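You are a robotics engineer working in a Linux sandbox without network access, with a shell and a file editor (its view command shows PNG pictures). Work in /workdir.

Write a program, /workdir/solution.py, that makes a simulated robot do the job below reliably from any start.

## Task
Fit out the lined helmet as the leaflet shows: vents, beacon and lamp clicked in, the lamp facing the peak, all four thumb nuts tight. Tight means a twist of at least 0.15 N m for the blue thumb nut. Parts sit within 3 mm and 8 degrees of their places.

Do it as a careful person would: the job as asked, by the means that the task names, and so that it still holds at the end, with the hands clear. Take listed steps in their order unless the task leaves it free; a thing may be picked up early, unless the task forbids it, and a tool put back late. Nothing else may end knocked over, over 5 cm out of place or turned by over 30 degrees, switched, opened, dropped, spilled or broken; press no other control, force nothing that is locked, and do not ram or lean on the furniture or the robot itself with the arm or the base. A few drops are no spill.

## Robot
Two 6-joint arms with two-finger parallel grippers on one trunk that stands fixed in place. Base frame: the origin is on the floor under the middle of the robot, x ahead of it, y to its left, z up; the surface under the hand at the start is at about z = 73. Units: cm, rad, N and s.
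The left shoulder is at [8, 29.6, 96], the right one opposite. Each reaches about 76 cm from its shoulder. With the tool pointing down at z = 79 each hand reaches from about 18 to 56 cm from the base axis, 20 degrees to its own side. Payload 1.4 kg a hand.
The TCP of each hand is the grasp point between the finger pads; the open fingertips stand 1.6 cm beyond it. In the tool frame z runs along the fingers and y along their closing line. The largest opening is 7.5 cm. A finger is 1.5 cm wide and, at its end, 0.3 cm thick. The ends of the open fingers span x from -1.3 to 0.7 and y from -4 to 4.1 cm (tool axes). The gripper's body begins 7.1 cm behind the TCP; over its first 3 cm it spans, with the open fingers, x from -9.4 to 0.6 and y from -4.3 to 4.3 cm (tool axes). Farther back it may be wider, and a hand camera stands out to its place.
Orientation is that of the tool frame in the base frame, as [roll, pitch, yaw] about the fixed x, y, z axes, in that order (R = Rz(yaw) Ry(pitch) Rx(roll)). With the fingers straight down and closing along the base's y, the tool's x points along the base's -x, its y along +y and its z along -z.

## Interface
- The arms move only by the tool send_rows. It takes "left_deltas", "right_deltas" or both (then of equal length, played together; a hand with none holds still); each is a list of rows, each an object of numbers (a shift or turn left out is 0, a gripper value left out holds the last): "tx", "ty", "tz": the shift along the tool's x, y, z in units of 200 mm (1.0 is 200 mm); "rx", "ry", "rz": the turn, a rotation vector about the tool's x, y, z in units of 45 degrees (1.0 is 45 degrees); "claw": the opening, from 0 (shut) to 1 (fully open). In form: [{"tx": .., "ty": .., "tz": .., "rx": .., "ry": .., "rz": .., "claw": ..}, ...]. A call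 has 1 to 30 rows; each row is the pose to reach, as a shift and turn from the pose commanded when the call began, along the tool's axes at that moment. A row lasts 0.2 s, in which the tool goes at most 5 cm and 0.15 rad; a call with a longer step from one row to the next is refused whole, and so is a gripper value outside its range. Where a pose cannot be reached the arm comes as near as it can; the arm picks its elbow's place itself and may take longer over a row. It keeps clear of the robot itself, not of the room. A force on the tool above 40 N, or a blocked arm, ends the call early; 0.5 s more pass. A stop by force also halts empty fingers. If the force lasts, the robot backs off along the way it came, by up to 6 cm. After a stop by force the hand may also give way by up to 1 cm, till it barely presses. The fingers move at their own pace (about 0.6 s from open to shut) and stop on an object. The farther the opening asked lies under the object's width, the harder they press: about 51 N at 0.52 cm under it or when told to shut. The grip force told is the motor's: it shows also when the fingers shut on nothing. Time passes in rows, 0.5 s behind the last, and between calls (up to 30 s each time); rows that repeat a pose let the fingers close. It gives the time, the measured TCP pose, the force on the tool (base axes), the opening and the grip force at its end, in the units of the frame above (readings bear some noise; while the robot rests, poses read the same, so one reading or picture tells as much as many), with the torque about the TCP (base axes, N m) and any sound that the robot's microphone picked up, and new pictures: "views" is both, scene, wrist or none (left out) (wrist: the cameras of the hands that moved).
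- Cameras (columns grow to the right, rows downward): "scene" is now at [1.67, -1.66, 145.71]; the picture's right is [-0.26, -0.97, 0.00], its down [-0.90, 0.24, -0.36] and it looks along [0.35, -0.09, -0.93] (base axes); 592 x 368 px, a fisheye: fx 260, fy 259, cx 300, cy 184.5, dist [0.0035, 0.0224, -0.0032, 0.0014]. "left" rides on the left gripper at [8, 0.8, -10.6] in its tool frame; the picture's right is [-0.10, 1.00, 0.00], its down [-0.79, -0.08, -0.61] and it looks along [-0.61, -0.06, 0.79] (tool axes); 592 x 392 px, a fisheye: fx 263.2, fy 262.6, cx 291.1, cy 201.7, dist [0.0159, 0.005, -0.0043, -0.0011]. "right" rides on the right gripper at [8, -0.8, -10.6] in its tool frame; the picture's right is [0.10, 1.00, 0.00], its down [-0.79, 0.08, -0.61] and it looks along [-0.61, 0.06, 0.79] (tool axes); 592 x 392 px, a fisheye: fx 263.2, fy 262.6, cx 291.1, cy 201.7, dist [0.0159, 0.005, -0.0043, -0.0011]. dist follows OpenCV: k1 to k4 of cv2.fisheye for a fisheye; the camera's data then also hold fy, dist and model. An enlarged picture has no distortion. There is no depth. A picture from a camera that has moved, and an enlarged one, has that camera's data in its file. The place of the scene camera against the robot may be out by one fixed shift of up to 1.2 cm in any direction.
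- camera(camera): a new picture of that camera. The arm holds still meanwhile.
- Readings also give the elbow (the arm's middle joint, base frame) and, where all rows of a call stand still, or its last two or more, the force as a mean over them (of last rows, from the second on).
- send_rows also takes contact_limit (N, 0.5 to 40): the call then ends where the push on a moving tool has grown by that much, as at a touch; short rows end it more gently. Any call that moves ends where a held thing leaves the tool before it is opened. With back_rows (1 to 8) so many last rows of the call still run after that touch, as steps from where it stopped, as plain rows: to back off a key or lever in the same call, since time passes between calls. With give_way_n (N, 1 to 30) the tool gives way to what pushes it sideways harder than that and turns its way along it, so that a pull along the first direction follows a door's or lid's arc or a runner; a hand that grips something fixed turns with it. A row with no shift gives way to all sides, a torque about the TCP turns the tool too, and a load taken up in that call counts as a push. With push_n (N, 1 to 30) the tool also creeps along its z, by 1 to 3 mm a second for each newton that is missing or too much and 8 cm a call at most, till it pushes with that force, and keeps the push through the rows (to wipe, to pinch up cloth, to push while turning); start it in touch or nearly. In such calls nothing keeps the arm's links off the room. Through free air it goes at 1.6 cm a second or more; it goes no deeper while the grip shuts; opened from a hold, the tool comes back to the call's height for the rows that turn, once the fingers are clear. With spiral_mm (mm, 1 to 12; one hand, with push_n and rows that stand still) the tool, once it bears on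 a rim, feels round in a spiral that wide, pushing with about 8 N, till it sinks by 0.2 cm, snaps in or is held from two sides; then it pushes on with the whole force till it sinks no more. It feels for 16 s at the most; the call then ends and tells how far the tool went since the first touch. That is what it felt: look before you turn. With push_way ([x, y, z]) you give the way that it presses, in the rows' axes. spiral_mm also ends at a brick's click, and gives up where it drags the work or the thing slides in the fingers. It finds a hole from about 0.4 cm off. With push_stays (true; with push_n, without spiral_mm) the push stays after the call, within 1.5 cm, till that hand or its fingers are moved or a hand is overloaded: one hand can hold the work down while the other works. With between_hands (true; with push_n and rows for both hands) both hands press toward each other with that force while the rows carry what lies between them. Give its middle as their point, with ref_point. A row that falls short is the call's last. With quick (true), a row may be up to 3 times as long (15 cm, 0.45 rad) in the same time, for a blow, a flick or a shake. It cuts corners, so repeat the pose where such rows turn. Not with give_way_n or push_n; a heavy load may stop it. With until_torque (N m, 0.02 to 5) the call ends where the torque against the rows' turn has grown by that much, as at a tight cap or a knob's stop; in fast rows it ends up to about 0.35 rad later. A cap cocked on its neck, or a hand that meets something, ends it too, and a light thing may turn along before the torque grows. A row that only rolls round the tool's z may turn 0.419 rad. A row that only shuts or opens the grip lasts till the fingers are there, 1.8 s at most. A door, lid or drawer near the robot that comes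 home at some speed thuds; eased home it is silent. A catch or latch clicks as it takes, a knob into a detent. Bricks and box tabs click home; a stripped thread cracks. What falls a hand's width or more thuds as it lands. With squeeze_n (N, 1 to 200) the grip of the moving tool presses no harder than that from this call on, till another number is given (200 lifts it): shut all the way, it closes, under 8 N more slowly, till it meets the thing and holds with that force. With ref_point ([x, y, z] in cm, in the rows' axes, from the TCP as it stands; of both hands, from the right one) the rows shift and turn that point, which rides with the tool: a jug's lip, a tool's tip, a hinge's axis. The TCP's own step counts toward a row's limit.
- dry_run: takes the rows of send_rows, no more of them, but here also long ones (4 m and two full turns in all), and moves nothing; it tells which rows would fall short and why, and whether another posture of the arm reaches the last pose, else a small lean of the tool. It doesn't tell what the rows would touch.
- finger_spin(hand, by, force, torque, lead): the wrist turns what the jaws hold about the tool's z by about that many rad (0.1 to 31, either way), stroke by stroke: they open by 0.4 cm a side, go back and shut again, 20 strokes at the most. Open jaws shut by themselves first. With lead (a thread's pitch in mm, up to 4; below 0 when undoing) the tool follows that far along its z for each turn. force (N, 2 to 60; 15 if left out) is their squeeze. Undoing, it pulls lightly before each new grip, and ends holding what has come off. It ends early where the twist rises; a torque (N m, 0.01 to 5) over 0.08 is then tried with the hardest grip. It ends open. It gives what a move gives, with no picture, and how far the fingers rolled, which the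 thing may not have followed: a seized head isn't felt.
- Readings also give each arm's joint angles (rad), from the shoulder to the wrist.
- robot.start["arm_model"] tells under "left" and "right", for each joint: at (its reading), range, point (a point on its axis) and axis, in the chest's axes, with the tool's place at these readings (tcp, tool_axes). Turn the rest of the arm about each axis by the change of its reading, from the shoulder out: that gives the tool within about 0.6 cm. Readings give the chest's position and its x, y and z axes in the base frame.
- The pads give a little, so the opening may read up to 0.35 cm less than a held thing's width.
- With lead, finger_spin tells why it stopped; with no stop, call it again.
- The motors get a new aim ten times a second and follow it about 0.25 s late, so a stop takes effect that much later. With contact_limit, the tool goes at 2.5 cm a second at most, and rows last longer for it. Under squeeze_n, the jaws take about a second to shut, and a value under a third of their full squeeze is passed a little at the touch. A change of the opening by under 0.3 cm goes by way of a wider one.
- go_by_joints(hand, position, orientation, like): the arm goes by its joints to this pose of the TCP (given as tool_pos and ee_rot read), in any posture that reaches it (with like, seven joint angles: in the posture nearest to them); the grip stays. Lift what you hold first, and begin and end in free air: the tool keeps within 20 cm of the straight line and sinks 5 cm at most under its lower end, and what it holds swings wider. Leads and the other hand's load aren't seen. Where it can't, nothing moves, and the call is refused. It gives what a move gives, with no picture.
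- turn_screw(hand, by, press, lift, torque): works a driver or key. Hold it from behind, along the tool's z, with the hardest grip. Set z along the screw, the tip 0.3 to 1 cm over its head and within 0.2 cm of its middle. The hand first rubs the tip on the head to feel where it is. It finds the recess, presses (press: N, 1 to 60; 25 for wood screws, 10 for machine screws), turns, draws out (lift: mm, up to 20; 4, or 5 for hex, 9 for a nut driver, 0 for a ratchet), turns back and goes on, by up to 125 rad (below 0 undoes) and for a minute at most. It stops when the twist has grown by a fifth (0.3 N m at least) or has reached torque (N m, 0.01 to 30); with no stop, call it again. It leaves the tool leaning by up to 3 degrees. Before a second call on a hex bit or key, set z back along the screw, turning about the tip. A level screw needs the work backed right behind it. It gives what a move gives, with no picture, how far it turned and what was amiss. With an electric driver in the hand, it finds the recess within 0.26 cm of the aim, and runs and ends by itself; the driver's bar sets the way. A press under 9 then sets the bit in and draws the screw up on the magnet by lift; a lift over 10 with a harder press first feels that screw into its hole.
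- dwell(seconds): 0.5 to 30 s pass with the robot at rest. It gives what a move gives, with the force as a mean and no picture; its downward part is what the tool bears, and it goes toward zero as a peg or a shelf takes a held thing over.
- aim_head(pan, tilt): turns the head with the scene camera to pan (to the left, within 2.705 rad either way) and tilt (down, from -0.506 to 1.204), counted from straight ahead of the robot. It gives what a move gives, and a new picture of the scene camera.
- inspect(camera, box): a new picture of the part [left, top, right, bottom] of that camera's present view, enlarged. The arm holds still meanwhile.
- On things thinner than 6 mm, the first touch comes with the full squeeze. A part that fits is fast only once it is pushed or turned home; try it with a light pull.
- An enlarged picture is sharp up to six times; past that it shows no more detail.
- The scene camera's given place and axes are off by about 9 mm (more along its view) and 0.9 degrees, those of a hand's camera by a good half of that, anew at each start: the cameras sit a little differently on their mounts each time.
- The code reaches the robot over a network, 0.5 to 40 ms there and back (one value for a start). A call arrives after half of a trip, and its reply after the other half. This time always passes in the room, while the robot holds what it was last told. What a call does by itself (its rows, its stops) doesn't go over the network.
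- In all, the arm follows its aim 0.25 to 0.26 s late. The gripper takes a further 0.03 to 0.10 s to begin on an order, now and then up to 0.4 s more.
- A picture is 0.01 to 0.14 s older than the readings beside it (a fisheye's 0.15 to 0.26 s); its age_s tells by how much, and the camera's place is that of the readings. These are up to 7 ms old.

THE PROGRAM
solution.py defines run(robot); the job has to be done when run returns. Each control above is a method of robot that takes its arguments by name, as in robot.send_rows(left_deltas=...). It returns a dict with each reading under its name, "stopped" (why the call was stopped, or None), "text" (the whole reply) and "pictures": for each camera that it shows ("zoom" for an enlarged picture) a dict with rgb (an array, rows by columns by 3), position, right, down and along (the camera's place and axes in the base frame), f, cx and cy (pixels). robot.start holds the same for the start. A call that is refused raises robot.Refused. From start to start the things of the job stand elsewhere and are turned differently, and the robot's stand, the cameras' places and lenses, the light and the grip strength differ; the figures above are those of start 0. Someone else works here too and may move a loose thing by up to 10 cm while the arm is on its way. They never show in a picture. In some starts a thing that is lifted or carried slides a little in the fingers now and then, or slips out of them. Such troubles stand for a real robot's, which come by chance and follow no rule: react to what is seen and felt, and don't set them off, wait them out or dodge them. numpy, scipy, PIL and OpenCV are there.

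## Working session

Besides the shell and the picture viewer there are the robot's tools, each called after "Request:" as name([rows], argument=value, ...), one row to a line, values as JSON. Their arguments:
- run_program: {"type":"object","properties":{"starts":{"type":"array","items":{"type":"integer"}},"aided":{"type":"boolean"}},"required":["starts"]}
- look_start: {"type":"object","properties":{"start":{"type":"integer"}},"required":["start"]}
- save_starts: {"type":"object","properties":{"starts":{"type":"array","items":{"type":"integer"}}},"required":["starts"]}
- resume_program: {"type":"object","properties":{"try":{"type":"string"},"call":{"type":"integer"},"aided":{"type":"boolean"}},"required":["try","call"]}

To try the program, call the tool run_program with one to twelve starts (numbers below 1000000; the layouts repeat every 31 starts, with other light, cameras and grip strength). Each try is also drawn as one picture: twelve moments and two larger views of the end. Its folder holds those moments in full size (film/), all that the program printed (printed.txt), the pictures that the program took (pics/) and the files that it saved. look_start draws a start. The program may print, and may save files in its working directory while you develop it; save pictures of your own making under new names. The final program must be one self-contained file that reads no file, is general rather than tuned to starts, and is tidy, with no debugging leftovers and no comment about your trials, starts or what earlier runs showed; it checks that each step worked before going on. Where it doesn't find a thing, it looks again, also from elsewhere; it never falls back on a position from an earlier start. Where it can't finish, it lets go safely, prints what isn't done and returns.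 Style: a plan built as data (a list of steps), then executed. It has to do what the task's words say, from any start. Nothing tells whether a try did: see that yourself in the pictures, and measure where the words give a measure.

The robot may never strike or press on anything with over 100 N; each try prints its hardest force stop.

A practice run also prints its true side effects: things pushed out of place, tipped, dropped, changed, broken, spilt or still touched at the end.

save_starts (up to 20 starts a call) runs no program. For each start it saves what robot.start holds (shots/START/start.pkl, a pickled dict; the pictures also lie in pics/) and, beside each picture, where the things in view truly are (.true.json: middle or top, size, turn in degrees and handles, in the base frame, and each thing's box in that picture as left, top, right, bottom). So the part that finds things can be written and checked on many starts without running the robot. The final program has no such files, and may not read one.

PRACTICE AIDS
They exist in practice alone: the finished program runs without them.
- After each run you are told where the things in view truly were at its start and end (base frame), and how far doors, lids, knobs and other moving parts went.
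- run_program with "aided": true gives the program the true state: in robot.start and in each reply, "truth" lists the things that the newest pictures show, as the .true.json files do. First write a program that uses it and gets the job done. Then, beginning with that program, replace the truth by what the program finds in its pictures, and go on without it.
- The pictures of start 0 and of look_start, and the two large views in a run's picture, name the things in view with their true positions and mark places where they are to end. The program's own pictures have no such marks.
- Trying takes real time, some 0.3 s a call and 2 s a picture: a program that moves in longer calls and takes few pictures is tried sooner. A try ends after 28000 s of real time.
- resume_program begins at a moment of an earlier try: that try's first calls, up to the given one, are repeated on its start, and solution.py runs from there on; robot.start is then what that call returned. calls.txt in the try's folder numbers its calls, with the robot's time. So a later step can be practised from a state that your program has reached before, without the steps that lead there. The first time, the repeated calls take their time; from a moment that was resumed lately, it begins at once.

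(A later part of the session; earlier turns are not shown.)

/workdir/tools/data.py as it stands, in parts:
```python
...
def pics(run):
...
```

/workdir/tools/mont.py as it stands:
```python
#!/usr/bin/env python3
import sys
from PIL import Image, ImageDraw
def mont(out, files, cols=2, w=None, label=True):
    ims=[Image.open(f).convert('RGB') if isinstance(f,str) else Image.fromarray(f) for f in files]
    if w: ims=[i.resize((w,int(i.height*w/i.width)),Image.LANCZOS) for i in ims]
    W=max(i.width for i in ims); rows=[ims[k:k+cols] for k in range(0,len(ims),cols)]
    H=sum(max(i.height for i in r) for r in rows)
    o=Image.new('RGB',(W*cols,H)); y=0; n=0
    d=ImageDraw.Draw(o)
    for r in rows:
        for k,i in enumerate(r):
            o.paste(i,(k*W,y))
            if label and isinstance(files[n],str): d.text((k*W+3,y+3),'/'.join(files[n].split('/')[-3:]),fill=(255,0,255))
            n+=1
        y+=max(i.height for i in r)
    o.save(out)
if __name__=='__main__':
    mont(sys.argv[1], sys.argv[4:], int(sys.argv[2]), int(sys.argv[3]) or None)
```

View /workdir/tmp/a.png

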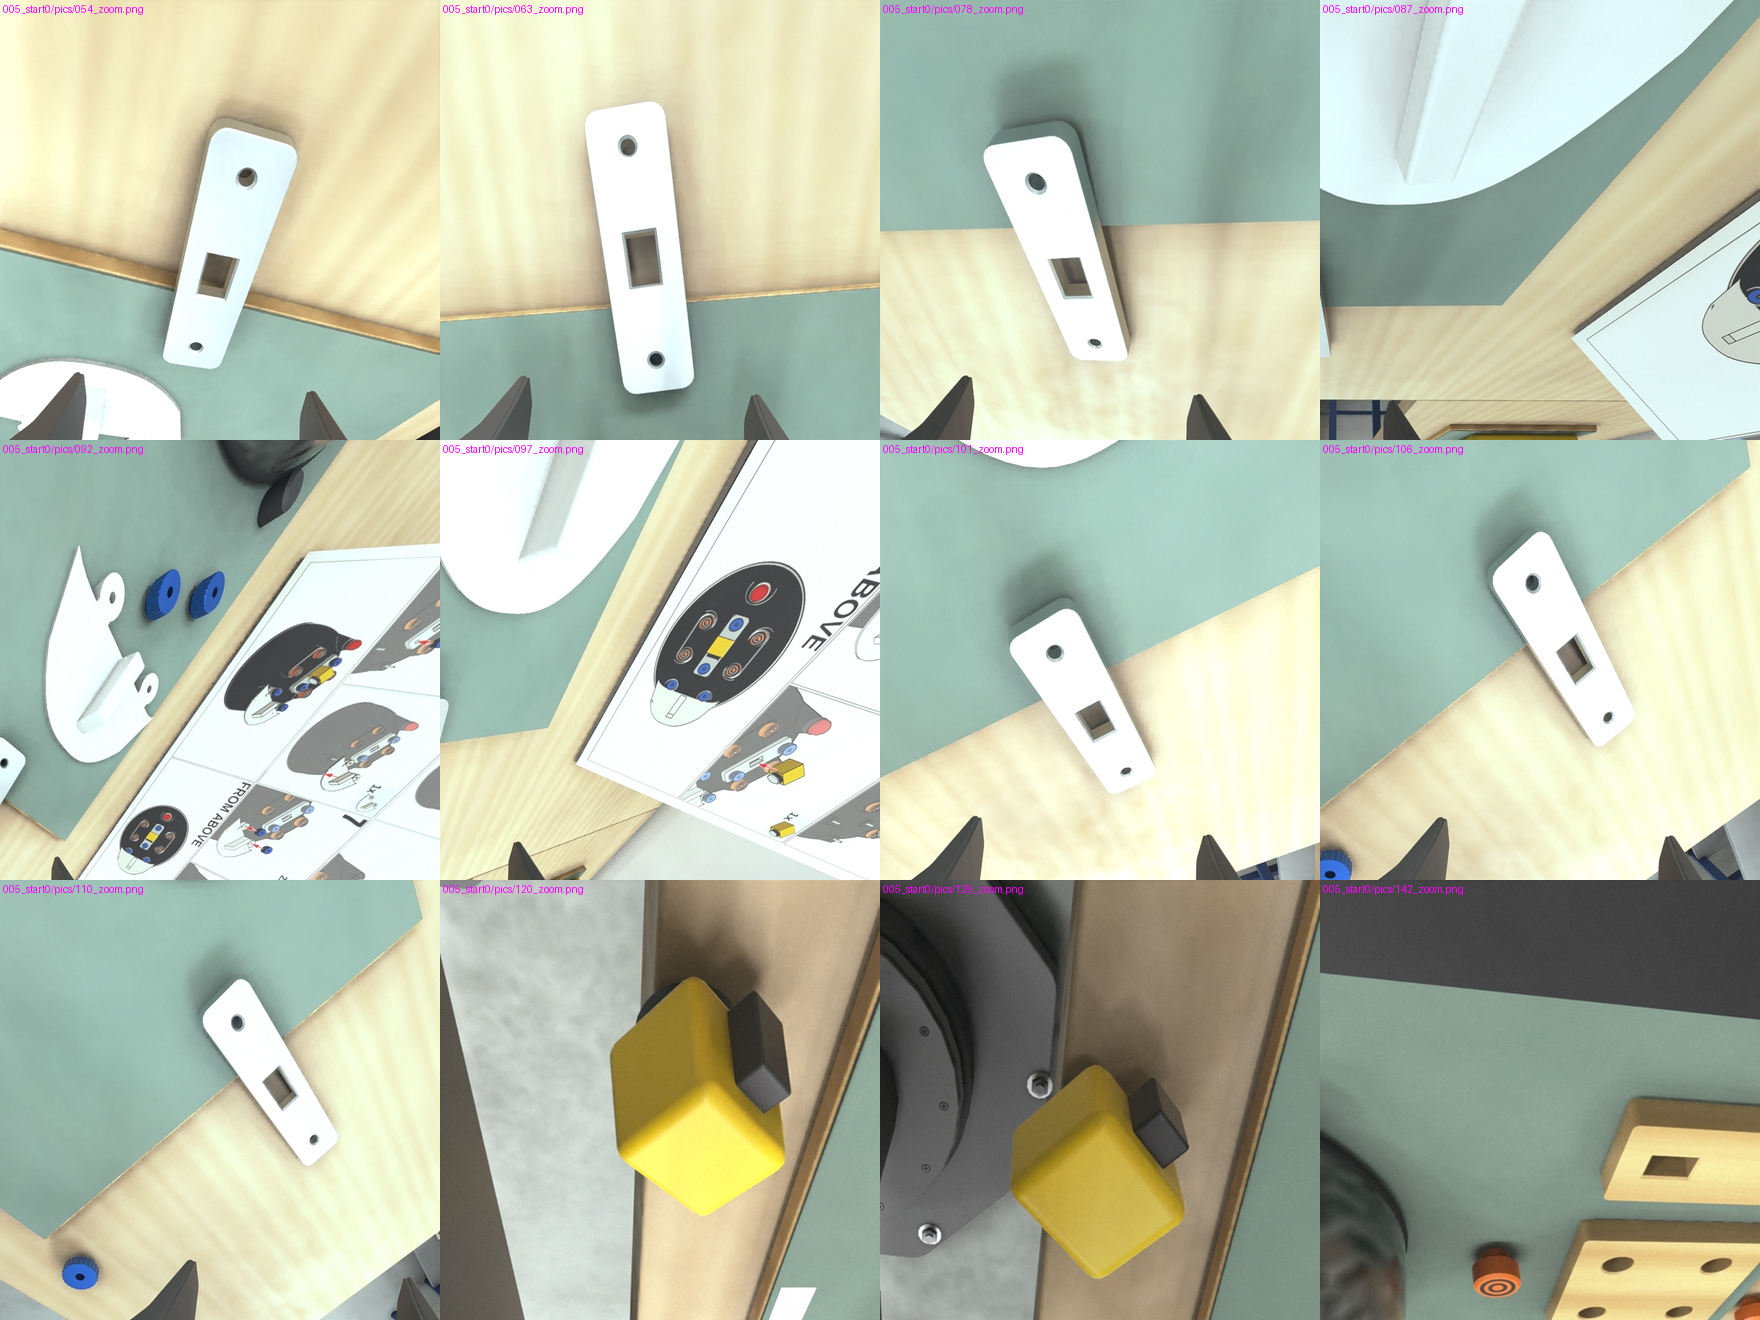

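View /workdir/tmp/b.png

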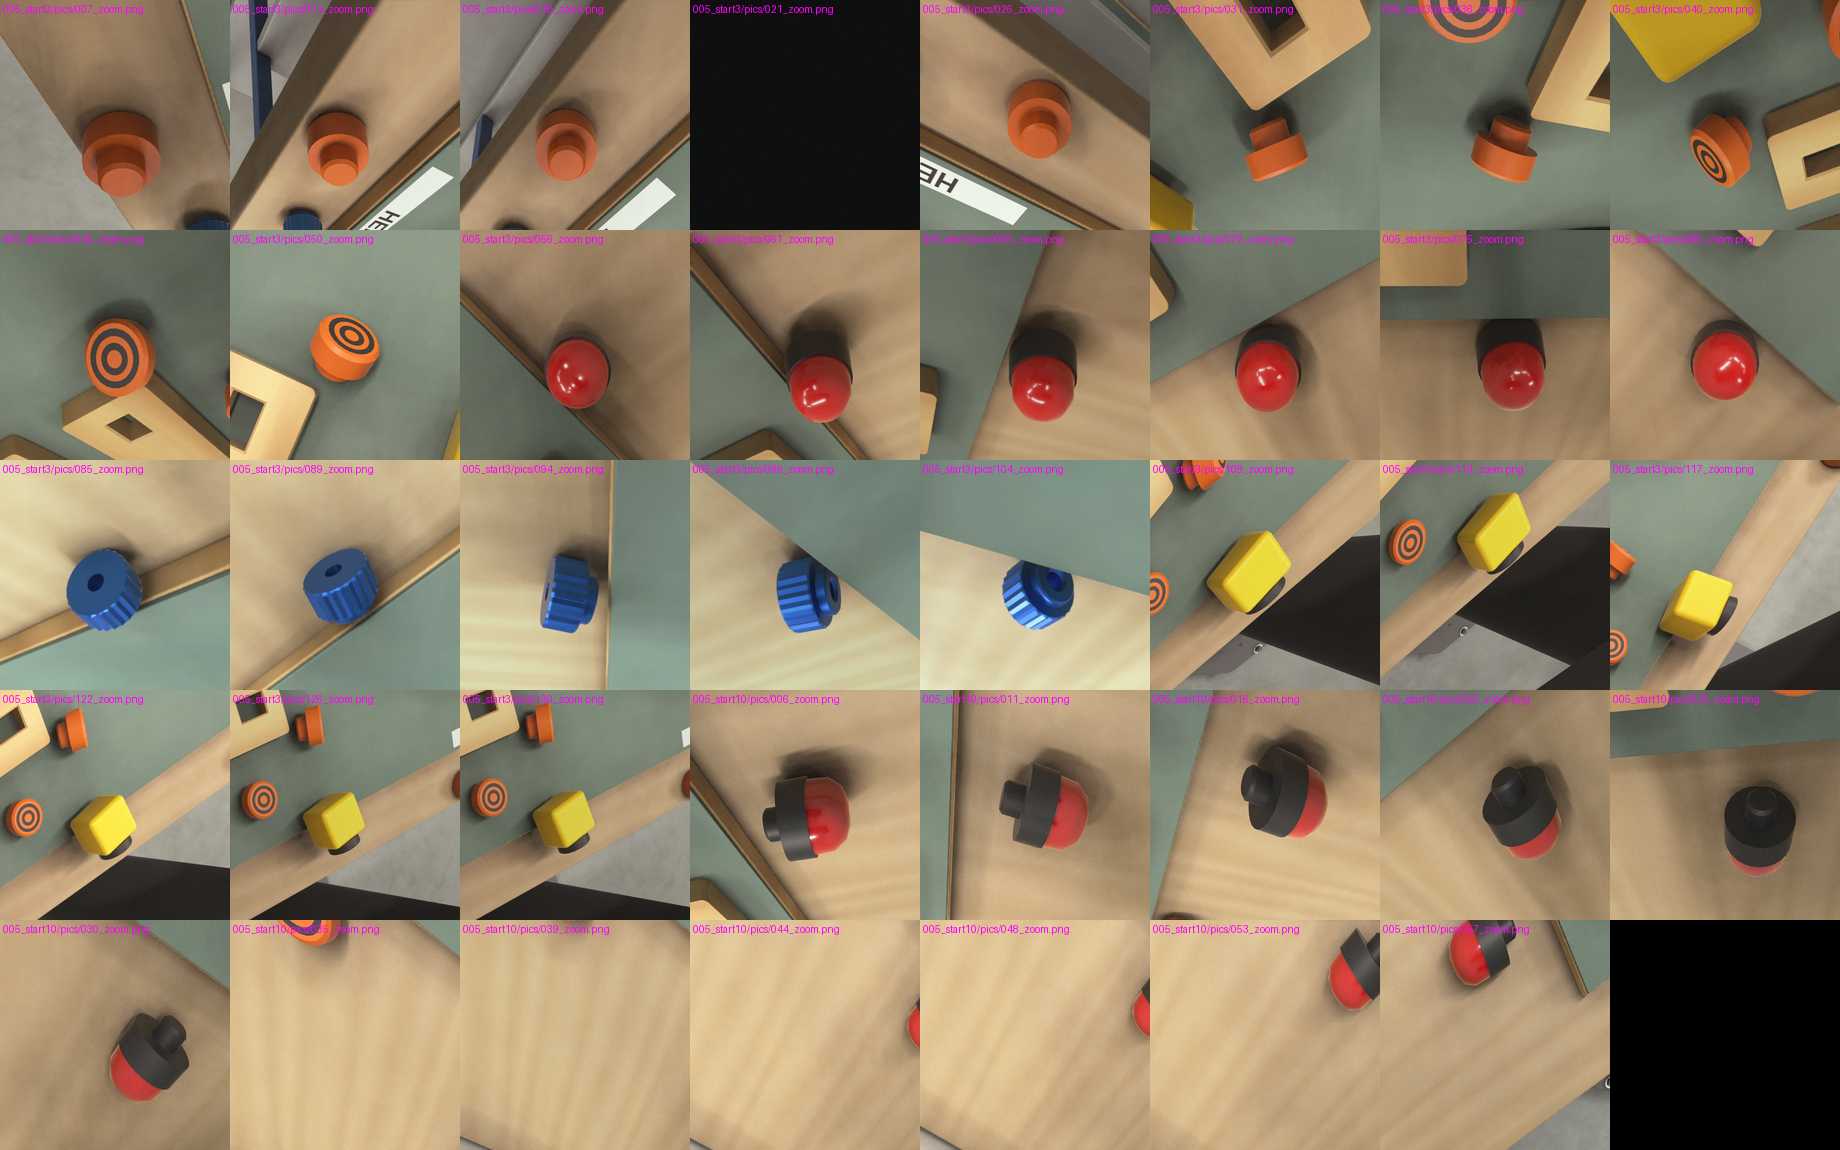

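```bash
cd /workdir; python3 - <<'EOF'
import sys; sys.path.insert(0,'tools')
from data import *
for run in ('005_start0','005_start3','005_start10'):
    C,L=pics(run)
    for i,(n,kw,d,t) in enumerate(L):
        if n=='send_rows':
            ex=[l for l in d['text'].split('\n') if not l.startswith(('left_','right_','t:','chest','head'))]
            h='left' if 'left_deltas' in kw else 'right'
            if ex: print(run,i,ex,d[h+'_tool_pos'],d[h+'_joint angles'])
    for c in C:
        if c['rgb'].mean()<20: print('black',c['file'],c['position'],c['tool'][:3,3],c['q'])
EOF
```

```text
005_start0 1 ["left joints allow a turn about the tool's z of: [1.745, -2.618]"] [25.07, 36.0, 100.17] [-0.326, -0.414, 0.0, 2.058, 1.171, 1.466, -0.307]
005_start0 2 ["right joints allow a turn about the tool's z of: [2.618, -1.745]"] [25.04, -44.99, 99.57] [-0.686, -0.255, 0.0, 1.979, 1.091, 1.461, -0.312]
005_start0 3 ["left joints allow a turn about the tool's z of: [1.92, -2.269]"] [33.8, 35.08, 89.84] [-0.157, 0.25, 0.0, 1.873, 1.018, 1.571, -0.159]
005_start0 5 ["left joints allow a turn about the tool's z of: [1.92, -2.269]"] [33.83, 35.09, 89.84] [-0.157, 0.25, 0.0, 1.873, 1.016, 1.571, -0.159]
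005_start0 8 ["left joints allow a turn about the tool's z of: [1.92, -2.269]"] [33.84, 35.09, 89.84] [-0.157, 0.25, 0.0, 1.873, 1.016, 1.571, -0.159]
005_start0 11 ["left joints allow a turn about the tool's z of: [1.92, -2.269]"] [33.84, 35.11, 89.84] [-0.157, 0.25, 0.0, 1.873, 1.016, 1.571, -0.159]
005_start0 14 ["left joints allow a turn about the tool's z of: [1.745, -2.618]"] [25.31, 36.13, 100.19] [-0.328, -0.414, 0.0, 2.061, 1.159, 1.466, -0.307]
005_start0 15 ["right joints allow a turn about the tool's z of: [1.92, -2.269]"] [33.73, -25.38, 89.81] [0.145, 0.253, 0.0, 1.869, 1.026, 1.573, 0.143]
005_start0 17 ["right joints allow a turn about the tool's z of: [1.92, -2.269]"] [33.9, -25.32, 89.76] [0.145, 0.253, 0.0, 1.869, 1.016, 1.573, 0.143]
005_start0 20 ["right joints allow a turn about the tool's z of: [1.92, -2.269]"] [33.91, -25.32, 89.76] [0.145, 0.253, 0.0, 1.869, 1.016, 1.573, 0.143]
005_start0 23 ["right joints allow a turn about the tool's z of: [1.92, -2.269]"] [33.91, -25.31, 89.76] [0.145, 0.253, 0.0, 1.869, 1.016, 1.573, 0.143]
005_start0 26 ["right joints allow a turn about the tool's z of: [2.618, -1.745]"] [24.92, -45.08, 99.77] [-0.686, -0.257, 0.0, 1.972, 1.1, 1.468, -0.316]
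005_start0 28 ["left joints allow a turn about the tool's z of: [1.92, -1.92]"] [45.11, 0.17, 105.0] [0.405, 0.185, 0.0, 2.143, -0.75, 0.764, -0.005]
005_start0 31 ["left joints allow a turn about the tool's z of: [1.92, -1.92]"] [45.08, 0.16, 105.01] [0.405, 0.185, 0.0, 2.142, -0.75, 0.763, -0.005]
005_start0 34 ["left joints allow a turn about the tool's z of: [3.491, -0.349]"] [44.99, -0.11, 105.34] [0.333, 0.389, 0.0, 2.065, -0.887, 0.684, 1.56]
005_start0 37 ["left joints allow a turn about the tool's z of: [0.349, -3.491]"] [45.06, 0.15, 105.17] [0.494, 0.192, 0.0, 2.351, -0.977, 0.843, -1.56]
005_start0 40 ["left joints allow a turn about the tool's z of: [0.873, -2.967]"] [44.91, -0.08, 104.52] [0.49, 0.152, 0.0, 2.304, -0.874, 0.843, -1.059]
005_start0 43 ["left joints allow a turn about the tool's z of: [1.92, -2.618]"] [25.1, 35.86, 100.01] [-0.325, -0.428, 0.0, 2.075, 1.157, 1.459, -0.309]
005_start0 44 ["right joints allow a turn about the tool's z of: [4.189, 0.0]"] [43.85, -32.98, 88.11] [-0.133, 0.611, 0.0, 1.415, 1.346, 1.211, -1.979]
005_start0 45 ["right joints allow a turn about the tool's z of: [4.189, 0.0]"] [44.05, -32.91, 82.75] [-0.131, 0.679, 0.0, 1.525, 1.164, 1.211, -1.979]
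005_start0 47 ["right joints allow a turn about the tool's z of: [4.189, 0.0]"] [43.82, -32.85, 87.64] [-0.129, 0.62, 0.0, 1.419, 1.339, 1.211, -1.979]
005_start0 48 ["right joints allow a turn about the tool's z of: [3.84, -0.349]"] [41.2, -36.86, 87.78] [-0.422, 0.428, 0.0, 1.78, 1.002, 0.82, -1.616]
005_start0 49 ["right joints allow a turn about the tool's z of: [3.84, -0.349]"] [41.13, -36.95, 80.48] [-0.424, 0.557, 0.0, 1.909, 0.731, 0.82, -1.616]
005_start0 51 ["right joints allow a turn about the tool's z of: [3.84, -0.349]"] [40.87, -36.87, 87.57] [-0.424, 0.422, 0.0, 1.794, 0.995, 0.82, -1.614]
005_start0 52 ["right joints allow a turn about the tool's z of: [3.316, -0.873]"] [43.52, -27.11, 88.14] [0.3, 0.616, 0.0, 1.496, 1.152, 1.847, -1.117]
005_start0 53 ["right joints allow a turn about the tool's z of: [3.316, -0.873]"] [43.59, -27.12, 81.58] [0.3, 0.723, 0.0, 1.599, 0.946, 1.848, -1.114]
005_start0 55 ["right joints allow a turn about the tool's z of: [3.316, -0.873]"] [43.48, -27.17, 87.57] [0.3, 0.634, 0.0, 1.494, 1.15, 1.848, -1.115]
005_start0 56 ["right joints allow a turn about the tool's z of: [2.443, -1.92]"] [40.82, -34.57, 87.87] [-0.311, 0.26, 0.0, 1.984, 0.588, 1.122, -0.232]
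005_start0 57 ["right joints allow a turn about the tool's z of: [2.443, -1.92]"] [40.97, -34.66, 81.82] [-0.314, 0.382, 0.0, 2.1, 0.342, 1.117, -0.232]
005_start0 59 ["right joints allow a turn about the tool's z of: [2.443, -1.92]"] [40.71, -34.48, 87.59] [-0.311, 0.262, 0.0, 1.997, 0.576, 1.119, -0.23]
005_start0 60 ["right joints allow a turn about the tool's z of: [1.745, -2.443]"] [38.95, -29.13, 88.05] [0.236, -0.056, 0.0, 2.454, 0.075, 2.072, 0.3]
005_start0 61 ["right joints allow a turn about the tool's z of: [1.745, -2.443]"] [38.92, -29.15, 80.99] [0.236, 0.188, 0.0, 2.58, -0.297, 2.073, 0.3]
005_start0 63 ["right joints allow a turn about the tool's z of: [1.745, -2.443]"] [38.6, -29.22, 87.42] [0.237, -0.049, 0.0, 2.473, 0.058, 2.075, 0.302]
005_start0 64 ['right hand out of reach, approached as far as the arm can: row 14 (row 14: joint 4 at its end (1 is at the shoulder); short by 0.7 cm and 0.14 rad)', "right joints allow a turn about the tool's z of: [0.175, 0.0]"] [44.82, -32.06, 87.99] [-0.04, 0.791, 0.0, 1.138, 1.529, 1.854, 1.745]
005_start0 65 ["right joints allow a turn about the tool's z of: [0.175, -3.84]"] [45.21, -32.25, 82.43] [-0.047, 0.86, 0.0, 1.239, 1.358, 1.85, 1.745]
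005_start0 67 ["right joints allow a turn about the tool's z of: [0.175, 0.0]"] [44.83, -32.14, 87.49] [-0.045, 0.805, 0.0, 1.138, 1.525, 1.85, 1.745]
005_start0 68 ["right joints allow a turn about the tool's z of: [0.0, -4.014]"] [42.1, -26.72, 87.47] [0.305, 0.524, 0.0, 1.648, 1.182, 2.286, 1.89]
005_start0 69 ["right joints allow a turn about the tool's z of: [0.175, -4.014]"] [42.34, -26.76, 80.42] [0.304, 0.644, 0.0, 1.765, 0.927, 2.288, 1.88]
005_start0 71 ["right joints allow a turn about the tool's z of: [0.0, -4.014]"] [41.81, -26.79, 87.15] [0.307, 0.518, 0.0, 1.67, 1.164, 2.288, 1.883]
005_start0 72 ['right hand out of reach, approached as far as the arm can: row 2 (row 2: joint 6 at its end (1 is at the shoulder); short by 0.2 cm and 0.087 rad)', "right joints allow a turn about the tool's z of: [0.0, -4.189]"] [42.03, -26.53, 87.58] [0.293, 0.581, 0.0, 1.552, 1.311, 2.229, 2.044]
005_start0 73 ["right joints allow a turn about the tool's z of: [0.0, -4.189]"] [43.85, -26.21, 82.69] [0.286, 0.723, 0.0, 1.522, 1.203, 2.229, 2.044]
005_start0 75 ["right joints allow a turn about the tool's z of: [0.0, -4.189]"] [42.46, -26.69, 87.24] [0.284, 0.6, 0.0, 1.534, 1.309, 2.229, 2.044]
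005_start0 76 ["right joints allow a turn about the tool's z of: [1.396, -2.793]"] [41.82, -34.3, 86.78] [-0.356, 0.456, 0.0, 1.794, 0.798, 1.21, 0.668]
005_start0 77 ["right joints allow a turn about the tool's z of: [1.396, -2.793]"] [43.65, -33.98, 82.01] [-0.333, 0.599, 0.0, 1.784, 0.66, 1.206, 0.688]
005_start0 79 ["right joints allow a turn about the tool's z of: [1.396, -2.793]"] [41.73, -34.13, 86.37] [-0.353, 0.468, 0.0, 1.794, 0.798, 1.208, 0.667]
005_start0 80 ["right joints allow a turn about the tool's z of: [0.524, -3.665]"] [38.39, -29.65, 85.74] [0.019, -0.063, 0.0, 2.51, 0.176, 1.845, 1.464]
005_start0 81 ["right joints allow a turn about the tool's z of: [0.524, -3.665]"] [39.8, -29.4, 82.15] [0.03, 0.108, 0.0, 2.527, -0.014, 1.85, 1.475]
005_start0 83 ["right joints allow a turn about the tool's z of: [0.524, -3.665]"] [38.41, -29.64, 85.63] [0.023, -0.059, 0.0, 2.513, 0.169, 1.85, 1.471]
005_start0 84 ['right hand out of reach, approached as far as the arm can: row 6 (row 6: joint 6 at its end (1 is at the shoulder); short by 0.3 cm and 0.07 rad)', "right joints allow a turn about the tool's z of: [0.0, -4.189]"] [40.96, -30.33, 86.81] [0.016, 0.279, 0.0, 1.948, 0.892, 1.85, 2.053]
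005_start0 85 ['right hand out of reach, approached as far as the arm can: row 2 (row 2: joint 6 at its end (1 is at the shoulder); short by 2.3 cm and 0.0 rad)', "right joints allow a turn about the tool's z of: [0.0, -4.189]"] [42.06, -30.09, 85.05] [0.017, 0.353, 0.0, 1.923, 0.852, 1.847, 2.054]
005_start0 87 ["right joints allow a turn about the tool's z of: [0.0, -4.189]"] [38.54, -31.99, 89.8] [-0.042, 0.145, 0.0, 1.984, 0.972, 1.845, 1.993]
005_start0 88 ['right hand out of reach, approached as far as the arm can: row 3 (row 3: joint 6 at its end (1 is at the shoulder); short by 0.3 cm and 0.052 rad)', "right joints allow a turn about the tool's z of: [0.0, -4.363]"] [36.88, -32.23, 88.76] [-0.108, -0.098, 0.0, 2.34, 0.621, 1.737, 2.049]
005_start0 89 ['right hand out of reach, approached as far as the arm can: row 2 (row 2: joint 6 at its end (1 is at the shoulder); short by 2.6 cm and 0.0 rad)', "right joints allow a turn about the tool's z of: [0.0, -4.363]"] [36.74, -32.09, 86.52] [-0.106, -0.058, 0.0, 2.405, 0.518, 1.731, 2.054]
005_start0 91 ["right joints allow a turn about the tool's z of: [0.0, -4.363]"] [36.99, -32.85, 91.18] [-0.136, -0.126, 0.0, 2.26, 0.731, 1.723, 2.026]
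005_start0 92 ['right hand out of reach, approached as far as the arm can: row 1 (row 1: joint 6 at its end (1 is at the shoulder); short by 0.4 cm and 0.087 rad)', "right joints allow a turn about the tool's z of: [0.0, -4.363]"] [37.22, -32.96, 91.44] [-0.133, -0.117, 0.0, 2.241, 0.749, 1.731, 2.047]
005_start0 93 ['right hand out of reach, approached as far as the arm can: row 1 (row 1: joint 6 at its end (1 is at the shoulder); short by 1.8 cm and 0.0 rad)', "right joints allow a turn about the tool's z of: [0.0, -4.363]"] [37.4, -32.9, 90.85] [-0.131, -0.103, 0.0, 2.251, 0.726, 1.731, 2.054]
005_start0 95 ["right joints allow a turn about the tool's z of: [0.0, -4.189]"] [36.73, -34.97, 95.16] [-0.211, -0.155, 0.0, 2.119, 0.906, 1.717, 1.979]
005_start0 96 ["right joints allow a turn about the tool's z of: [0.175, 0.0]"] [40.37, -38.41, 94.08] [-0.483, 0.545, 0.0, 1.389, 1.531, 1.306, 1.738]
005_start0 97 ["right joints allow a turn about the tool's z of: [0.175, -4.014]"] [40.99, -36.87, 90.37] [-0.442, 0.56, 0.0, 1.513, 1.375, 1.292, 1.778]
005_start0 99 ["right joints allow a turn about the tool's z of: [0.175, 0.0]"] [40.45, -38.26, 93.63] [-0.482, 0.557, 0.0, 1.395, 1.525, 1.297, 1.74]
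005_start0 100 ["left joints allow a turn about the tool's z of: [0.175, -1.222]"] [20.37, 27.45, 88.14] [-0.424, -0.503, 0.0, 2.658, 1.08, 0.82, -1.838]
005_start0 101 ["left hand out of reach, approached as far as the arm can: row 1 (row 1: the arm would meet the robot's body; short by 1.7 cm and 0.0 rad)", "left joints allow a turn about the tool's z of: [0.0, -1.222]"] [20.31, 27.48, 87.14] [-0.429, -0.482, 0.0, 2.691, 1.031, 0.82, -1.848]
005_start0 103 ["left hand out of reach, approached as far as the arm can: row 2 (row 2: the arm would meet the robot's body; short by 0.4 cm and 0.0 rad)", "left joints allow a turn about the tool's z of: [0.0, -1.047]"] [20.13, 27.44, 91.56] [-0.435, -0.545, 0.0, 2.538, 1.264, 0.82, -1.854]
005_start0 104 ["left joints allow a turn about the tool's z of: [0.349, -4.014]"] [21.65, 24.54, 91.7] [0.351, -0.305, 0.0, 2.314, 1.234, 1.328, -1.63]
005_start0 105 ["left joints allow a turn about the tool's z of: [0.349, -4.014]"] [21.62, 24.6, 84.64] [0.349, -0.19, 0.0, 2.534, 0.901, 1.328, -1.632]
005_start0 107 ["left joints allow a turn about the tool's z of: [0.349, -4.014]"] [21.49, 24.51, 91.67] [0.356, -0.3, 0.0, 2.313, 1.239, 1.328, -1.628]
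005_start0 108 ["left joints allow a turn about the tool's z of: [0.873, -0.698]"] [20.84, 24.92, 91.93] [0.424, -0.529, 0.0, 2.438, 1.042, 1.457, -0.883]
005_start0 109 ["left hand out of reach, approached as far as the arm can: row 3 (row 3: the arm would meet the robot's body; short by 1.1 cm and 0.0 rad)", "left joints allow a turn about the tool's z of: [0.0, -0.698]"] [20.95, 24.78, 85.78] [0.433, -0.456, 0.0, 2.655, 0.744, 1.463, -0.876]
005_start0 111 ["left joints allow a turn about the tool's z of: [0.873, -0.873]"] [20.64, 25.04, 92.77] [0.428, -0.541, 0.0, 2.41, 1.084, 1.461, -0.881]
005_start0 112 ["left hand out of reach, approached as far as the arm can: row 7 (row 7: the arm would meet the robot's body; short by 0.0 cm and 0.052 rad)", "left joints allow a turn about the tool's z of: [1.396, 0.0]"] [20.98, 25.41, 93.0] [0.25, -0.644, 0.0, 2.457, 0.979, 1.447, -0.298]
005_start0 113 ["left hand out of reach, approached as far as the arm can: row 1 (row 1: the arm would meet the robot's body; short by 2.3 cm and 0.0 rad)", "left joints allow a turn about the tool's z of: [1.396, 0.0]"] [21.05, 25.46, 92.91] [0.243, -0.644, 0.0, 2.461, 0.974, 1.445, -0.298]
005_start0 115 ["left joints allow a turn about the tool's z of: [1.92, -2.793]"] [21.09, 24.98, 99.99] [0.272, -0.602, 0.0, 2.162, 1.225, 1.454, -0.271]
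005_start0 116 ['left hand out of reach, approached as far as the arm can: row 12 (row 12: joint 4 at its end (1 is at the shoulder); short by 0.2 cm and 0.07 rad)', "left joints allow a turn about the tool's z of: [2.094, 0.0]"] [22.04, 25.4, 99.86] [-0.005, -0.148, 0.0, 1.941, 1.527, 1.471, 0.771]
005_start0 117 ["left joints allow a turn about the tool's z of: [3.142, -1.222]"] [22.49, 26.03, 92.32] [-0.038, -0.094, 0.0, 2.197, 1.216, 1.473, 0.747]
005_start0 119 ["left joints allow a turn about the tool's z of: [2.094, -0.175]"] [22.08, 25.45, 99.68] [-0.01, -0.143, 0.0, 1.944, 1.525, 1.471, 0.773]
005_start0 120 ["left joints allow a turn about the tool's z of: [0.873, -0.349]"] [18.48, 23.84, 99.71] [1.169, -0.712, 0.0, 2.295, 1.482, 2.384, 1.464]
005_start0 121 ["left hand out of reach, approached as far as the arm can: row 3 (row 3: the arm would meet the robot's body; short by 1.3 cm and 0.0 rad)", "left joints allow a turn about the tool's z of: [0.175, 0.0]"] [18.66, 24.37, 93.22] [1.143, -0.782, 0.0, 2.58, 1.232, 2.389, 1.412]
005_start0 123 ["left joints allow a turn about the tool's z of: [1.222, -0.175]"] [18.5, 23.9, 100.77] [1.173, -0.703, 0.0, 2.251, 1.515, 2.388, 1.452]
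005_start0 124 ['left hand out of reach, approached as far as the arm can: row 2 (row 2: joint 4 at its end (1 is at the shoulder); short by 0.1 cm and 0.052 rad)', "left joints allow a turn about the tool's z of: [2.618, 0.0]"] [19.36, 23.71, 100.87] [1.056, -0.597, 0.0, 2.194, 1.52, 2.347, 1.503]
005_start0 125 ["left joints allow a turn about the tool's z of: [0.524, -0.524]"] [21.3, 23.49, 94.47] [0.939, -0.599, 0.0, 2.452, 1.159, 2.342, 1.361]
005_start0 127 ["left joints allow a turn about the tool's z of: [2.443, 0.0]"] [19.17, 23.88, 100.7] [1.047, -0.595, 0.0, 2.196, 1.527, 2.337, 1.513]
005_start3 1 ["left joints allow a turn about the tool's z of: [1.92, -2.618]"] [25.0, 35.97, 100.09] [-0.323, -0.422, 0.0, 2.068, 1.166, 1.47, -0.304]
005_start3 2 ["right joints allow a turn about the tool's z of: [2.618, -1.745]"] [24.76, -44.9, 100.0] [-0.691, -0.264, 0.0, 1.969, 1.11, 1.459, -0.319]
< truncated lines 84-141 >
...ht joints allow a turn about the tool's z of: [1.396, -2.793]"] [42.44, -40.53, 88.11] [-0.183, 0.129, 0.0, 2.194, 0.218, 1.932, 0.56]
005_start3 80 ["right joints allow a turn about the tool's z of: [1.396, -2.793]"] [42.71, -40.48, 80.47] [-0.18, 0.335, 0.0, 2.314, -0.112, 1.936, 0.564]
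005_start3 82 ["right joints allow a turn about the tool's z of: [1.396, -2.793]"] [42.29, -40.48, 87.63] [-0.182, 0.14, 0.0, 2.199, 0.215, 1.936, 0.564]
005_start3 83 ["right joints allow a turn about the tool's z of: [0.698, -3.491]"] [43.26, -39.78, 88.03] [-0.065, 0.374, 0.0, 1.838, 0.74, 2.262, 1.251]
005_start3 84 ["right joints allow a turn about the tool's z of: [0.698, -3.491]"] [43.5, -39.87, 80.49] [-0.066, 0.524, 0.0, 1.958, 0.463, 2.26, 1.25]
005_start3 86 ["right joints allow a turn about the tool's z of: [0.698, -3.491]"] [43.18, -39.79, 87.64] [-0.065, 0.382, 0.0, 1.841, 0.737, 2.26, 1.25]
005_start3 87 ['left hand out of reach, approached as far as the arm can: row 1 (row 1: joint 6 at its end (1 is at the shoulder); short by 0.7 cm and 0.07 rad)', "left joints allow a turn about the tool's z of: [4.363, 0.0]"] [35.37, 37.37, 92.69] [-0.346, 0.098, 0.0, 1.925, 1.166, 1.625, 2.051]
005_start3 88 ['left hand out of reach, approached as far as the arm can: row 1 (row 1: joint 6 at its end (1 is at the shoulder); short by 1.2 cm and 0.017 rad)', "left joints allow a turn about the tool's z of: [4.363, 0.0]"] [35.45, 37.01, 92.1] [-0.333, 0.098, 0.0, 1.95, 1.136, 1.623, 2.053]
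005_start3 90 ["left joints allow a turn about the tool's z of: [4.189, 0.0]"] [34.78, 40.15, 96.98] [-0.443, 0.096, 0.0, 1.756, 1.33, 1.627, 1.944]
005_start3 91 ['left hand out of reach, approached as far as the arm can: row 3 (row 3: joint 4, 6 at its end (1 is at the shoulder); short by 1.0 cm and 0.175 rad)', "left joints allow a turn about the tool's z of: [0.524, 0.0]"] [35.77, 40.7, 96.88] [-0.442, 0.283, 0.0, 1.545, 1.527, 1.62, 2.051]
005_start3 92 ['left hand out of reach, approached as far as the arm can: row 1 (row 1: joint 4, 6 at its end (1 is at the shoulder); short by 1.8 cm and 0.0 rad)', "left joints allow a turn about the tool's z of: [1.222, 0.0]"] [35.99, 40.63, 96.33] [-0.44, 0.291, 0.0, 1.553, 1.51, 1.614, 2.053]
005_start3 94 ['left hand out of reach, approached as far as the arm can: row 1 (row 1: joint 4, 6 at its end (1 is at the shoulder); short by 1.5 cm and 0.0 rad)', "left joints allow a turn about the tool's z of: [0.524, 0.0]"] [35.61, 40.84, 96.62] [-0.452, 0.291, 0.0, 1.546, 1.527, 1.618, 2.037]
005_start3 95 ["left joints allow a turn about the tool's z of: [3.665, -0.698]", 'the left forearm leant on something, up to 36 N', 'hardest press of base, trunk or arm so far: 31 N', 'stops so far: 1', 'stopped in row 9 (left hand): the arm was blocked (forearm on something outside); the commanded pose is now the measured one'] [35.28, 40.13, 97.0] [-0.764, 0.162, 0.0, 1.911, 1.148, 0.969, 1.346]
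005_start3 96 ["left joints allow a turn about the tool's z of: [3.665, -0.524]", 'the left forearm leant on something, up to 6 N', 'hardest press of base, trunk or arm so far: 31 N', 'stops so far: 1'] [36.28, 39.78, 89.84] [-0.733, 0.267, 0.0, 2.087, 0.827, 0.969, 1.407]
005_start3 98 ["left joints allow a turn about the tool's z of: [3.665, -0.698]", 'the left forearm leant on something, up to 6 N', 'hardest press of base, trunk or arm so far: 31 N', 'stops so far: 1'] [34.73, 39.75, 96.13] [-0.768, 0.182, 0.0, 1.929, 1.166, 0.97, 1.351]
005_start3 99 ['left hand out of reach, approached as far as the arm can: row 6 (row 6: joint 6 at its end (1 is at the shoulder); short by 0.4 cm and 0.07 rad)', "left joints allow a turn about the tool's z of: [4.189, 0.0]", 'the left forearm leant on something, up to 7 N', 'hardest press of base, trunk or arm so far: 31 N', 'stops so far: 1'] [36.77, 40.77, 97.17] [-0.625, 0.244, 0.0, 1.676, 1.415, 1.229, 2.046]
005_start3 100 ['left hand out of reach, approached as far as the arm can: row 1 (row 1: joint 6 at its end (1 is at the shoulder); short by 2.3 cm and 0.0 rad)', "left joints allow a turn about the tool's z of: [4.189, 0.0]", 'hardest press of base, trunk or arm so far: 31 N', 'stops so far: 1'] [36.94, 40.59, 96.94] [-0.616, 0.251, 0.0, 1.676, 1.412, 1.229, 2.053]
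005_start3 102 ['left hand out of reach, approached as far as the arm can: row 2 (row 2: joint 4 at its end (1 is at the shoulder); short by 0.6 cm and 0.0 rad)', "left joints allow a turn about the tool's z of: [0.873, 0.0]", 'hardest press of base, trunk or arm so far: 31 N', 'stops so far: 1'] [33.93, 42.87, 99.13] [-0.735, 0.216, 0.0, 1.634, 1.524, 1.251, 1.93]
005_start3 103 ['left hand out of reach, approached as far as the arm can: row 3 (row 3: joint 4, 6 at its end (1 is at the shoulder); short by 0.2 cm and 0.052 rad)', "left joints allow a turn about the tool's z of: [1.396, 0.0]", 'the left forearm leant on something, up to 25 N', 'hardest press of base, trunk or arm so far: 31 N', 'stops so far: 1'] [33.96, 42.03, 99.33] [-0.764, 0.202, 0.0, 1.691, 1.534, 1.126, 2.047]
005_start3 104 ['left hand out of reach, approached as far as the arm can: row 1 (row 1: joint 4, 6 at its end (1 is at the shoulder); short by 1.8 cm and 0.0 rad)', "left joints allow a turn about the tool's z of: [1.745, 0.0]", 'the left forearm leant on something, up to 12 N', 'hardest press of base, trunk or arm so far: 31 N', 'stops so far: 1'] [33.79, 41.92, 99.09] [-0.77, 0.197, 0.0, 1.71, 1.529, 1.119, 2.054]
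005_start3 106 ['left hand out of reach, approached as far as the arm can: row 1 (row 1: joint 4, 6 at its end (1 is at the shoulder); short by 1.8 cm and 0.0 rad)', "left joints allow a turn about the tool's z of: [1.396, 0.0]", 'the left forearm leant on something, up to 11 N', 'hardest press of base, trunk or arm so far: 31 N', 'stops so far: 1'] [33.58, 41.86, 99.11] [-0.773, 0.199, 0.0, 1.71, 1.538, 1.121, 2.047]
005_start3 107 ['left hand out of reach, approached as far as the arm can: row 1 (row 1: joint 4, 6 at its end (1 is at the shoulder); short by 0.4 cm and 0.105 rad)', "left joints allow a turn about the tool's z of: [1.396, 0.0]", 'the left forearm leant on something, up to 10 N', 'hardest press of base, trunk or arm so far: 31 N', 'stops so far: 1'] [33.58, 41.86, 99.11] [-0.773, 0.199, 0.0, 1.71, 1.538, 1.121, 2.046]
005_start3 108 ['left hand out of reach, approached as far as the arm can: row 1 (row 1: joint 4, 6 at its end (1 is at the shoulder); short by 1.2 cm and 0.0 rad)', "left joints allow a turn about the tool's z of: [1.92, 0.0]", 'the left forearm leant on something, up to 11 N', 'hardest press of base, trunk or arm so far: 31 N', 'stops so far: 1'] [33.72, 41.89, 99.08] [-0.771, 0.201, 0.0, 1.709, 1.534, 1.117, 2.058]
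005_start3 110 ['left hand out of reach, approached as far as the arm can: row 1 (row 1: joint 4, 6 at its end (1 is at the shoulder); short by 1.0 cm and 0.0 rad)', "left joints allow a turn about the tool's z of: [1.396, 0.0]", 'the left forearm leant on something, up to 12 N', 'hardest press of base, trunk or arm so far: 31 N', 'stops so far: 1'] [33.54, 41.81, 99.19] [-0.773, 0.199, 0.0, 1.709, 1.541, 1.119, 2.035]
black runs/005_start3/pics/021_zoom.png [12.02  6.03 86.96] [24.93  3.81 84.95] [1.176 0.086 2.4   0.202 2.227 0.916]
005_start10 1 ["left joints allow a turn about the tool's z of: [1.92, -2.618]"] [24.97, 36.07, 100.15] [-0.332, -0.421, 0.0, 2.065, 1.169, 1.463, -0.309]
005_start10 2 ["right joints allow a turn about the tool's z of: [2.618, -1.745]"] [24.95, -44.86, 99.87] [-0.684, -0.262, 0.0, 1.972, 1.101, 1.459, -0.312]
005_start10 3 ["left joints allow a turn about the tool's z of: [1.396, -2.967]"] [29.12, 35.35, 88.23] [-0.487, -0.429, 0.0, 2.655, 0.37, 1.056, -0.592]
005_start10 4 ["left hand out of reach, approached as far as the arm can: row 2 (row 2: the arm would meet the robot's body; short by 1.3 cm and 0.0 rad)", "left joints allow a turn about the tool's z of: [1.396, -2.618]"] [29.19, 35.41, 84.39] [-0.49, -0.309, 0.0, 2.768, 0.133, 1.049, -0.597]
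005_start10 6 ["left joints allow a turn about the tool's z of: [1.396, -2.967]"] [29.02, 35.2, 91.49] [-0.485, -0.49, 0.0, 2.55, 0.541, 1.051, -0.593]
005_start10 7 ["left joints allow a turn about the tool's z of: [2.269, -2.094]"] [31.9, 34.82, 91.77] [-0.166, -0.038, 0.0, 2.098, 0.864, 1.618, 0.079]
005_start10 8 ["left joints allow a turn about the tool's z of: [2.269, -2.094]"] [32.22, 34.69, 84.6] [-0.162, 0.089, 0.0, 2.276, 0.562, 1.618, 0.086]
005_start10 10 ["left joints allow a turn about the tool's z of: [2.269, -2.094]"] [31.96, 34.63, 91.37] [-0.161, -0.019, 0.0, 2.094, 0.862, 1.618, 0.086]
005_start10 11 ["left joints allow a turn about the tool's z of: [2.793, -1.745]"] [28.83, 33.15, 91.9] [0.101, -0.625, 0.0, 2.625, 0.48, 2.005, 0.394]
005_start10 12 ["left hand out of reach, approached as far as the arm can: row 3 (row 3: the arm would meet the robot's body; short by 0.8 cm and 0.0 rad)", "left joints allow a turn about the tool's z of: [2.618, -1.396]"] [28.7, 33.15, 84.77] [0.103, -0.463, 0.0, 2.868, 0.072, 2.007, 0.4]
005_start10 14 ["left joints allow a turn about the tool's z of: [2.793, -1.745]"] [28.64, 33.23, 92.25] [0.099, -0.634, 0.0, 2.611, 0.506, 2.007, 0.396]
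005_start10 15 ["left joints allow a turn about the tool's z of: [3.316, -1.047]"] [30.42, 34.37, 92.53] [-0.024, -0.23, 0.0, 2.255, 0.843, 2.002, 0.918]
005_start10 16 ["left joints allow a turn about the tool's z of: [3.316, -1.047]"] [30.6, 34.51, 85.29] [-0.031, -0.108, 0.0, 2.468, 0.503, 1.998, 0.916]
005_start10 18 ["left joints allow a turn about the tool's z of: [3.316, -1.047]"] [30.3, 34.44, 92.28] [-0.03, -0.227, 0.0, 2.262, 0.84, 1.998, 0.918]
005_start10 19 ["left joints allow a turn about the tool's z of: [4.014, -0.175]"] [30.28, 32.52, 92.53] [0.218, 0.019, 0.0, 2.087, 1.234, 2.286, 1.81]
005_start10 20 ["left joints allow a turn about the tool's z of: [4.014, -0.175]"] [30.55, 32.52, 84.76] [0.215, 0.161, 0.0, 2.276, 0.894, 2.286, 1.808]
005_start10 22 ["left joints allow a turn about the tool's z of: [4.014, -0.175]"] [30.58, 32.65, 92.24] [0.208, 0.037, 0.0, 2.082, 1.222, 2.286, 1.801]
005_start10 23 ["left joints allow a turn about the tool's z of: [4.189, 0.0]"] [30.37, 34.98, 92.45] [-0.168, 0.026, 0.0, 2.007, 1.285, 1.855, 2.007]
005_start10 24 ["left joints allow a turn about the tool's z of: [4.189, 0.0]"] [30.54, 35.18, 85.06] [-0.175, 0.133, 0.0, 2.204, 0.97, 1.855, 2.005]
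005_start10 26 ["left joints allow a turn about the tool's z of: [4.189, 0.0]"] [30.3, 35.22, 92.34] [-0.178, 0.028, 0.0, 2.007, 1.285, 1.855, 2.004]
005_start10 27 ['left hand out of reach, approached as far as the arm can: row 1 (row 1: joint 6 at its end (1 is at the shoulder); short by 1.1 cm and 0.087 rad)', "left joints allow a turn about the tool's z of: [4.363, 0.0]"] [30.67, 35.05, 92.58] [-0.171, 0.033, 0.0, 1.993, 1.293, 1.847, 2.047]
005_start10 28 ["left joints allow a turn about the tool's z of: [4.363, 0.0]"] [29.94, 35.16, 86.37] [-0.18, 0.086, 0.0, 2.197, 1.031, 1.847, 2.039]
005_start10 30 ["left joints allow a turn about the tool's z of: [4.363, 0.0]"] [30.56, 35.04, 92.36] [-0.175, 0.042, 0.0, 1.993, 1.297, 1.845, 2.049]
005_start10 31 ['left hand out of reach, approached as far as the arm can: row 1 (row 1: joint 6 at its end (1 is at the shoulder); short by 0.5 cm and 0.122 rad)', "left joints allow a turn about the tool's z of: [4.363, 0.0]"] [30.57, 35.0, 92.5] [-0.171, 0.042, 0.0, 1.986, 1.306, 1.845, 2.053]
005_start10 32 ['left hand out of reach, approached as far as the arm can: row 1 (row 1: joint 6 at its end (1 is at the shoulder); short by 2.0 cm and 0.0 rad)', "left joints allow a turn about the tool's z of: [4.363, 0.0]"] [30.9, 34.95, 92.35] [-0.166, 0.047, 0.0, 1.988, 1.292, 1.845, 2.056]
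005_start10 34 ["left joints allow a turn about the tool's z of: [4.189, 0.0]"] [29.43, 37.82, 98.43] [-0.291, -0.009, 0.0, 1.799, 1.504, 1.857, 1.923]
005_start10 35 ['left hand out of reach, approached as far as the arm can: row 2 (row 2: joint 4 at its end (1 is at the shoulder); short by 0.4 cm and 0.122 rad)', "left joints allow a turn about the tool's z of: [4.189, 0.0]"] [29.07, 38.33, 98.35] [-0.335, 0.002, 0.0, 1.794, 1.531, 1.824, 1.991]
005_start10 36 ['left hand out of reach, approached as far as the arm can: row 2 (row 2: joint 6 at its end (1 is at the shoulder); short by 1.1 cm and 0.0 rad)', "left joints allow a turn about the tool's z of: [4.363, 0.0]"] [29.39, 36.81, 94.0] [-0.276, 0.009, 0.0, 1.96, 1.37, 1.812, 2.054]
005_start10 38 ['left hand out of reach, approached as far as the arm can: row 2 (row 2: joint 4 at its end (1 is at the shoulder); short by 0.7 cm and 0.0 rad)', "left joints allow a turn about the tool's z of: [4.189, 0.0]"] [28.86, 38.3, 98.15] [-0.34, 0.003, 0.0, 1.803, 1.532, 1.819, 1.991]
005_start10 39 ['left hand out of reach, approached as far as the arm can: row 1 (row 1: joint 4 at its end (1 is at the shoulder); short by 0.4 cm and 0.105 rad)', "left joints allow a turn about the tool's z of: [4.189, 0.0]"] [28.84, 38.41, 98.17] [-0.346, 0.002, 0.0, 1.803, 1.531, 1.819, 1.991]
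005_start10 40 ['left hand out of reach, approached as far as the arm can: row 2 (row 2: joint 6 at its end (1 is at the shoulder); short by 0.8 cm and 0.0 rad)', "left joints allow a turn about the tool's z of: [4.363, 0.0]"] [29.06, 37.01, 95.14] [-0.288, -0.002, 0.0, 1.927, 1.419, 1.812, 2.054]
005_start10 42 ['left hand out of reach, approached as far as the arm can: row 2 (row 2: joint 4 at its end (1 is at the shoulder); short by 0.5 cm and 0.0 rad)', "left joints allow a turn about the tool's z of: [4.189, 0.0]"] [29.02, 38.65, 98.47] [-0.353, 0.0, 0.0, 1.791, 1.531, 1.819, 1.99]
005_start10 43 ['left hand out of reach, approached as far as the arm can: row 1 (row 1: joint 4, 6 at its end (1 is at the shoulder); short by 0.2 cm and 0.07 rad)', "left joints allow a turn about the tool's z of: [4.363, 0.0]"] [29.05, 38.91, 98.46] [-0.37, 0.0, 0.0, 1.792, 1.529, 1.803, 2.018]
005_start10 44 ["left joints allow a turn about the tool's z of: [4.363, 0.0]"] [26.78, 38.22, 92.44] [-0.379, -0.061, 0.0, 2.091, 1.299, 1.805, 2.016]
005_start10 46 ["left joints allow a turn about the tool's z of: [4.363, 0.0]"] [28.74, 38.91, 98.17] [-0.375, -0.007, 0.0, 1.81, 1.522, 1.803, 2.018]
005_start10 47 ['left hand out of reach, approached as far as the arm can: row 3 (row 3: joint 6 at its end (1 is at the shoulder); short by 0.1 cm and 0.122 rad)', "left joints allow a turn about the tool's z of: [4.363, 0.0]"] [28.66, 39.3, 98.36] [-0.49, -0.056, 0.0, 1.854, 1.485, 1.656, 2.054]
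005_start10 48 ["left joints allow a turn about the tool's z of: [4.189, 0.0]"] [24.99, 40.96, 92.52] [-0.637, -0.124, 0.0, 2.149, 1.243, 1.669, 1.913]
005_start10 50 ["left joints allow a turn about the tool's z of: [4.363, 0.0]"] [28.43, 39.26, 98.37] [-0.494, -0.07, 0.0, 1.866, 1.482, 1.656, 2.054]
```

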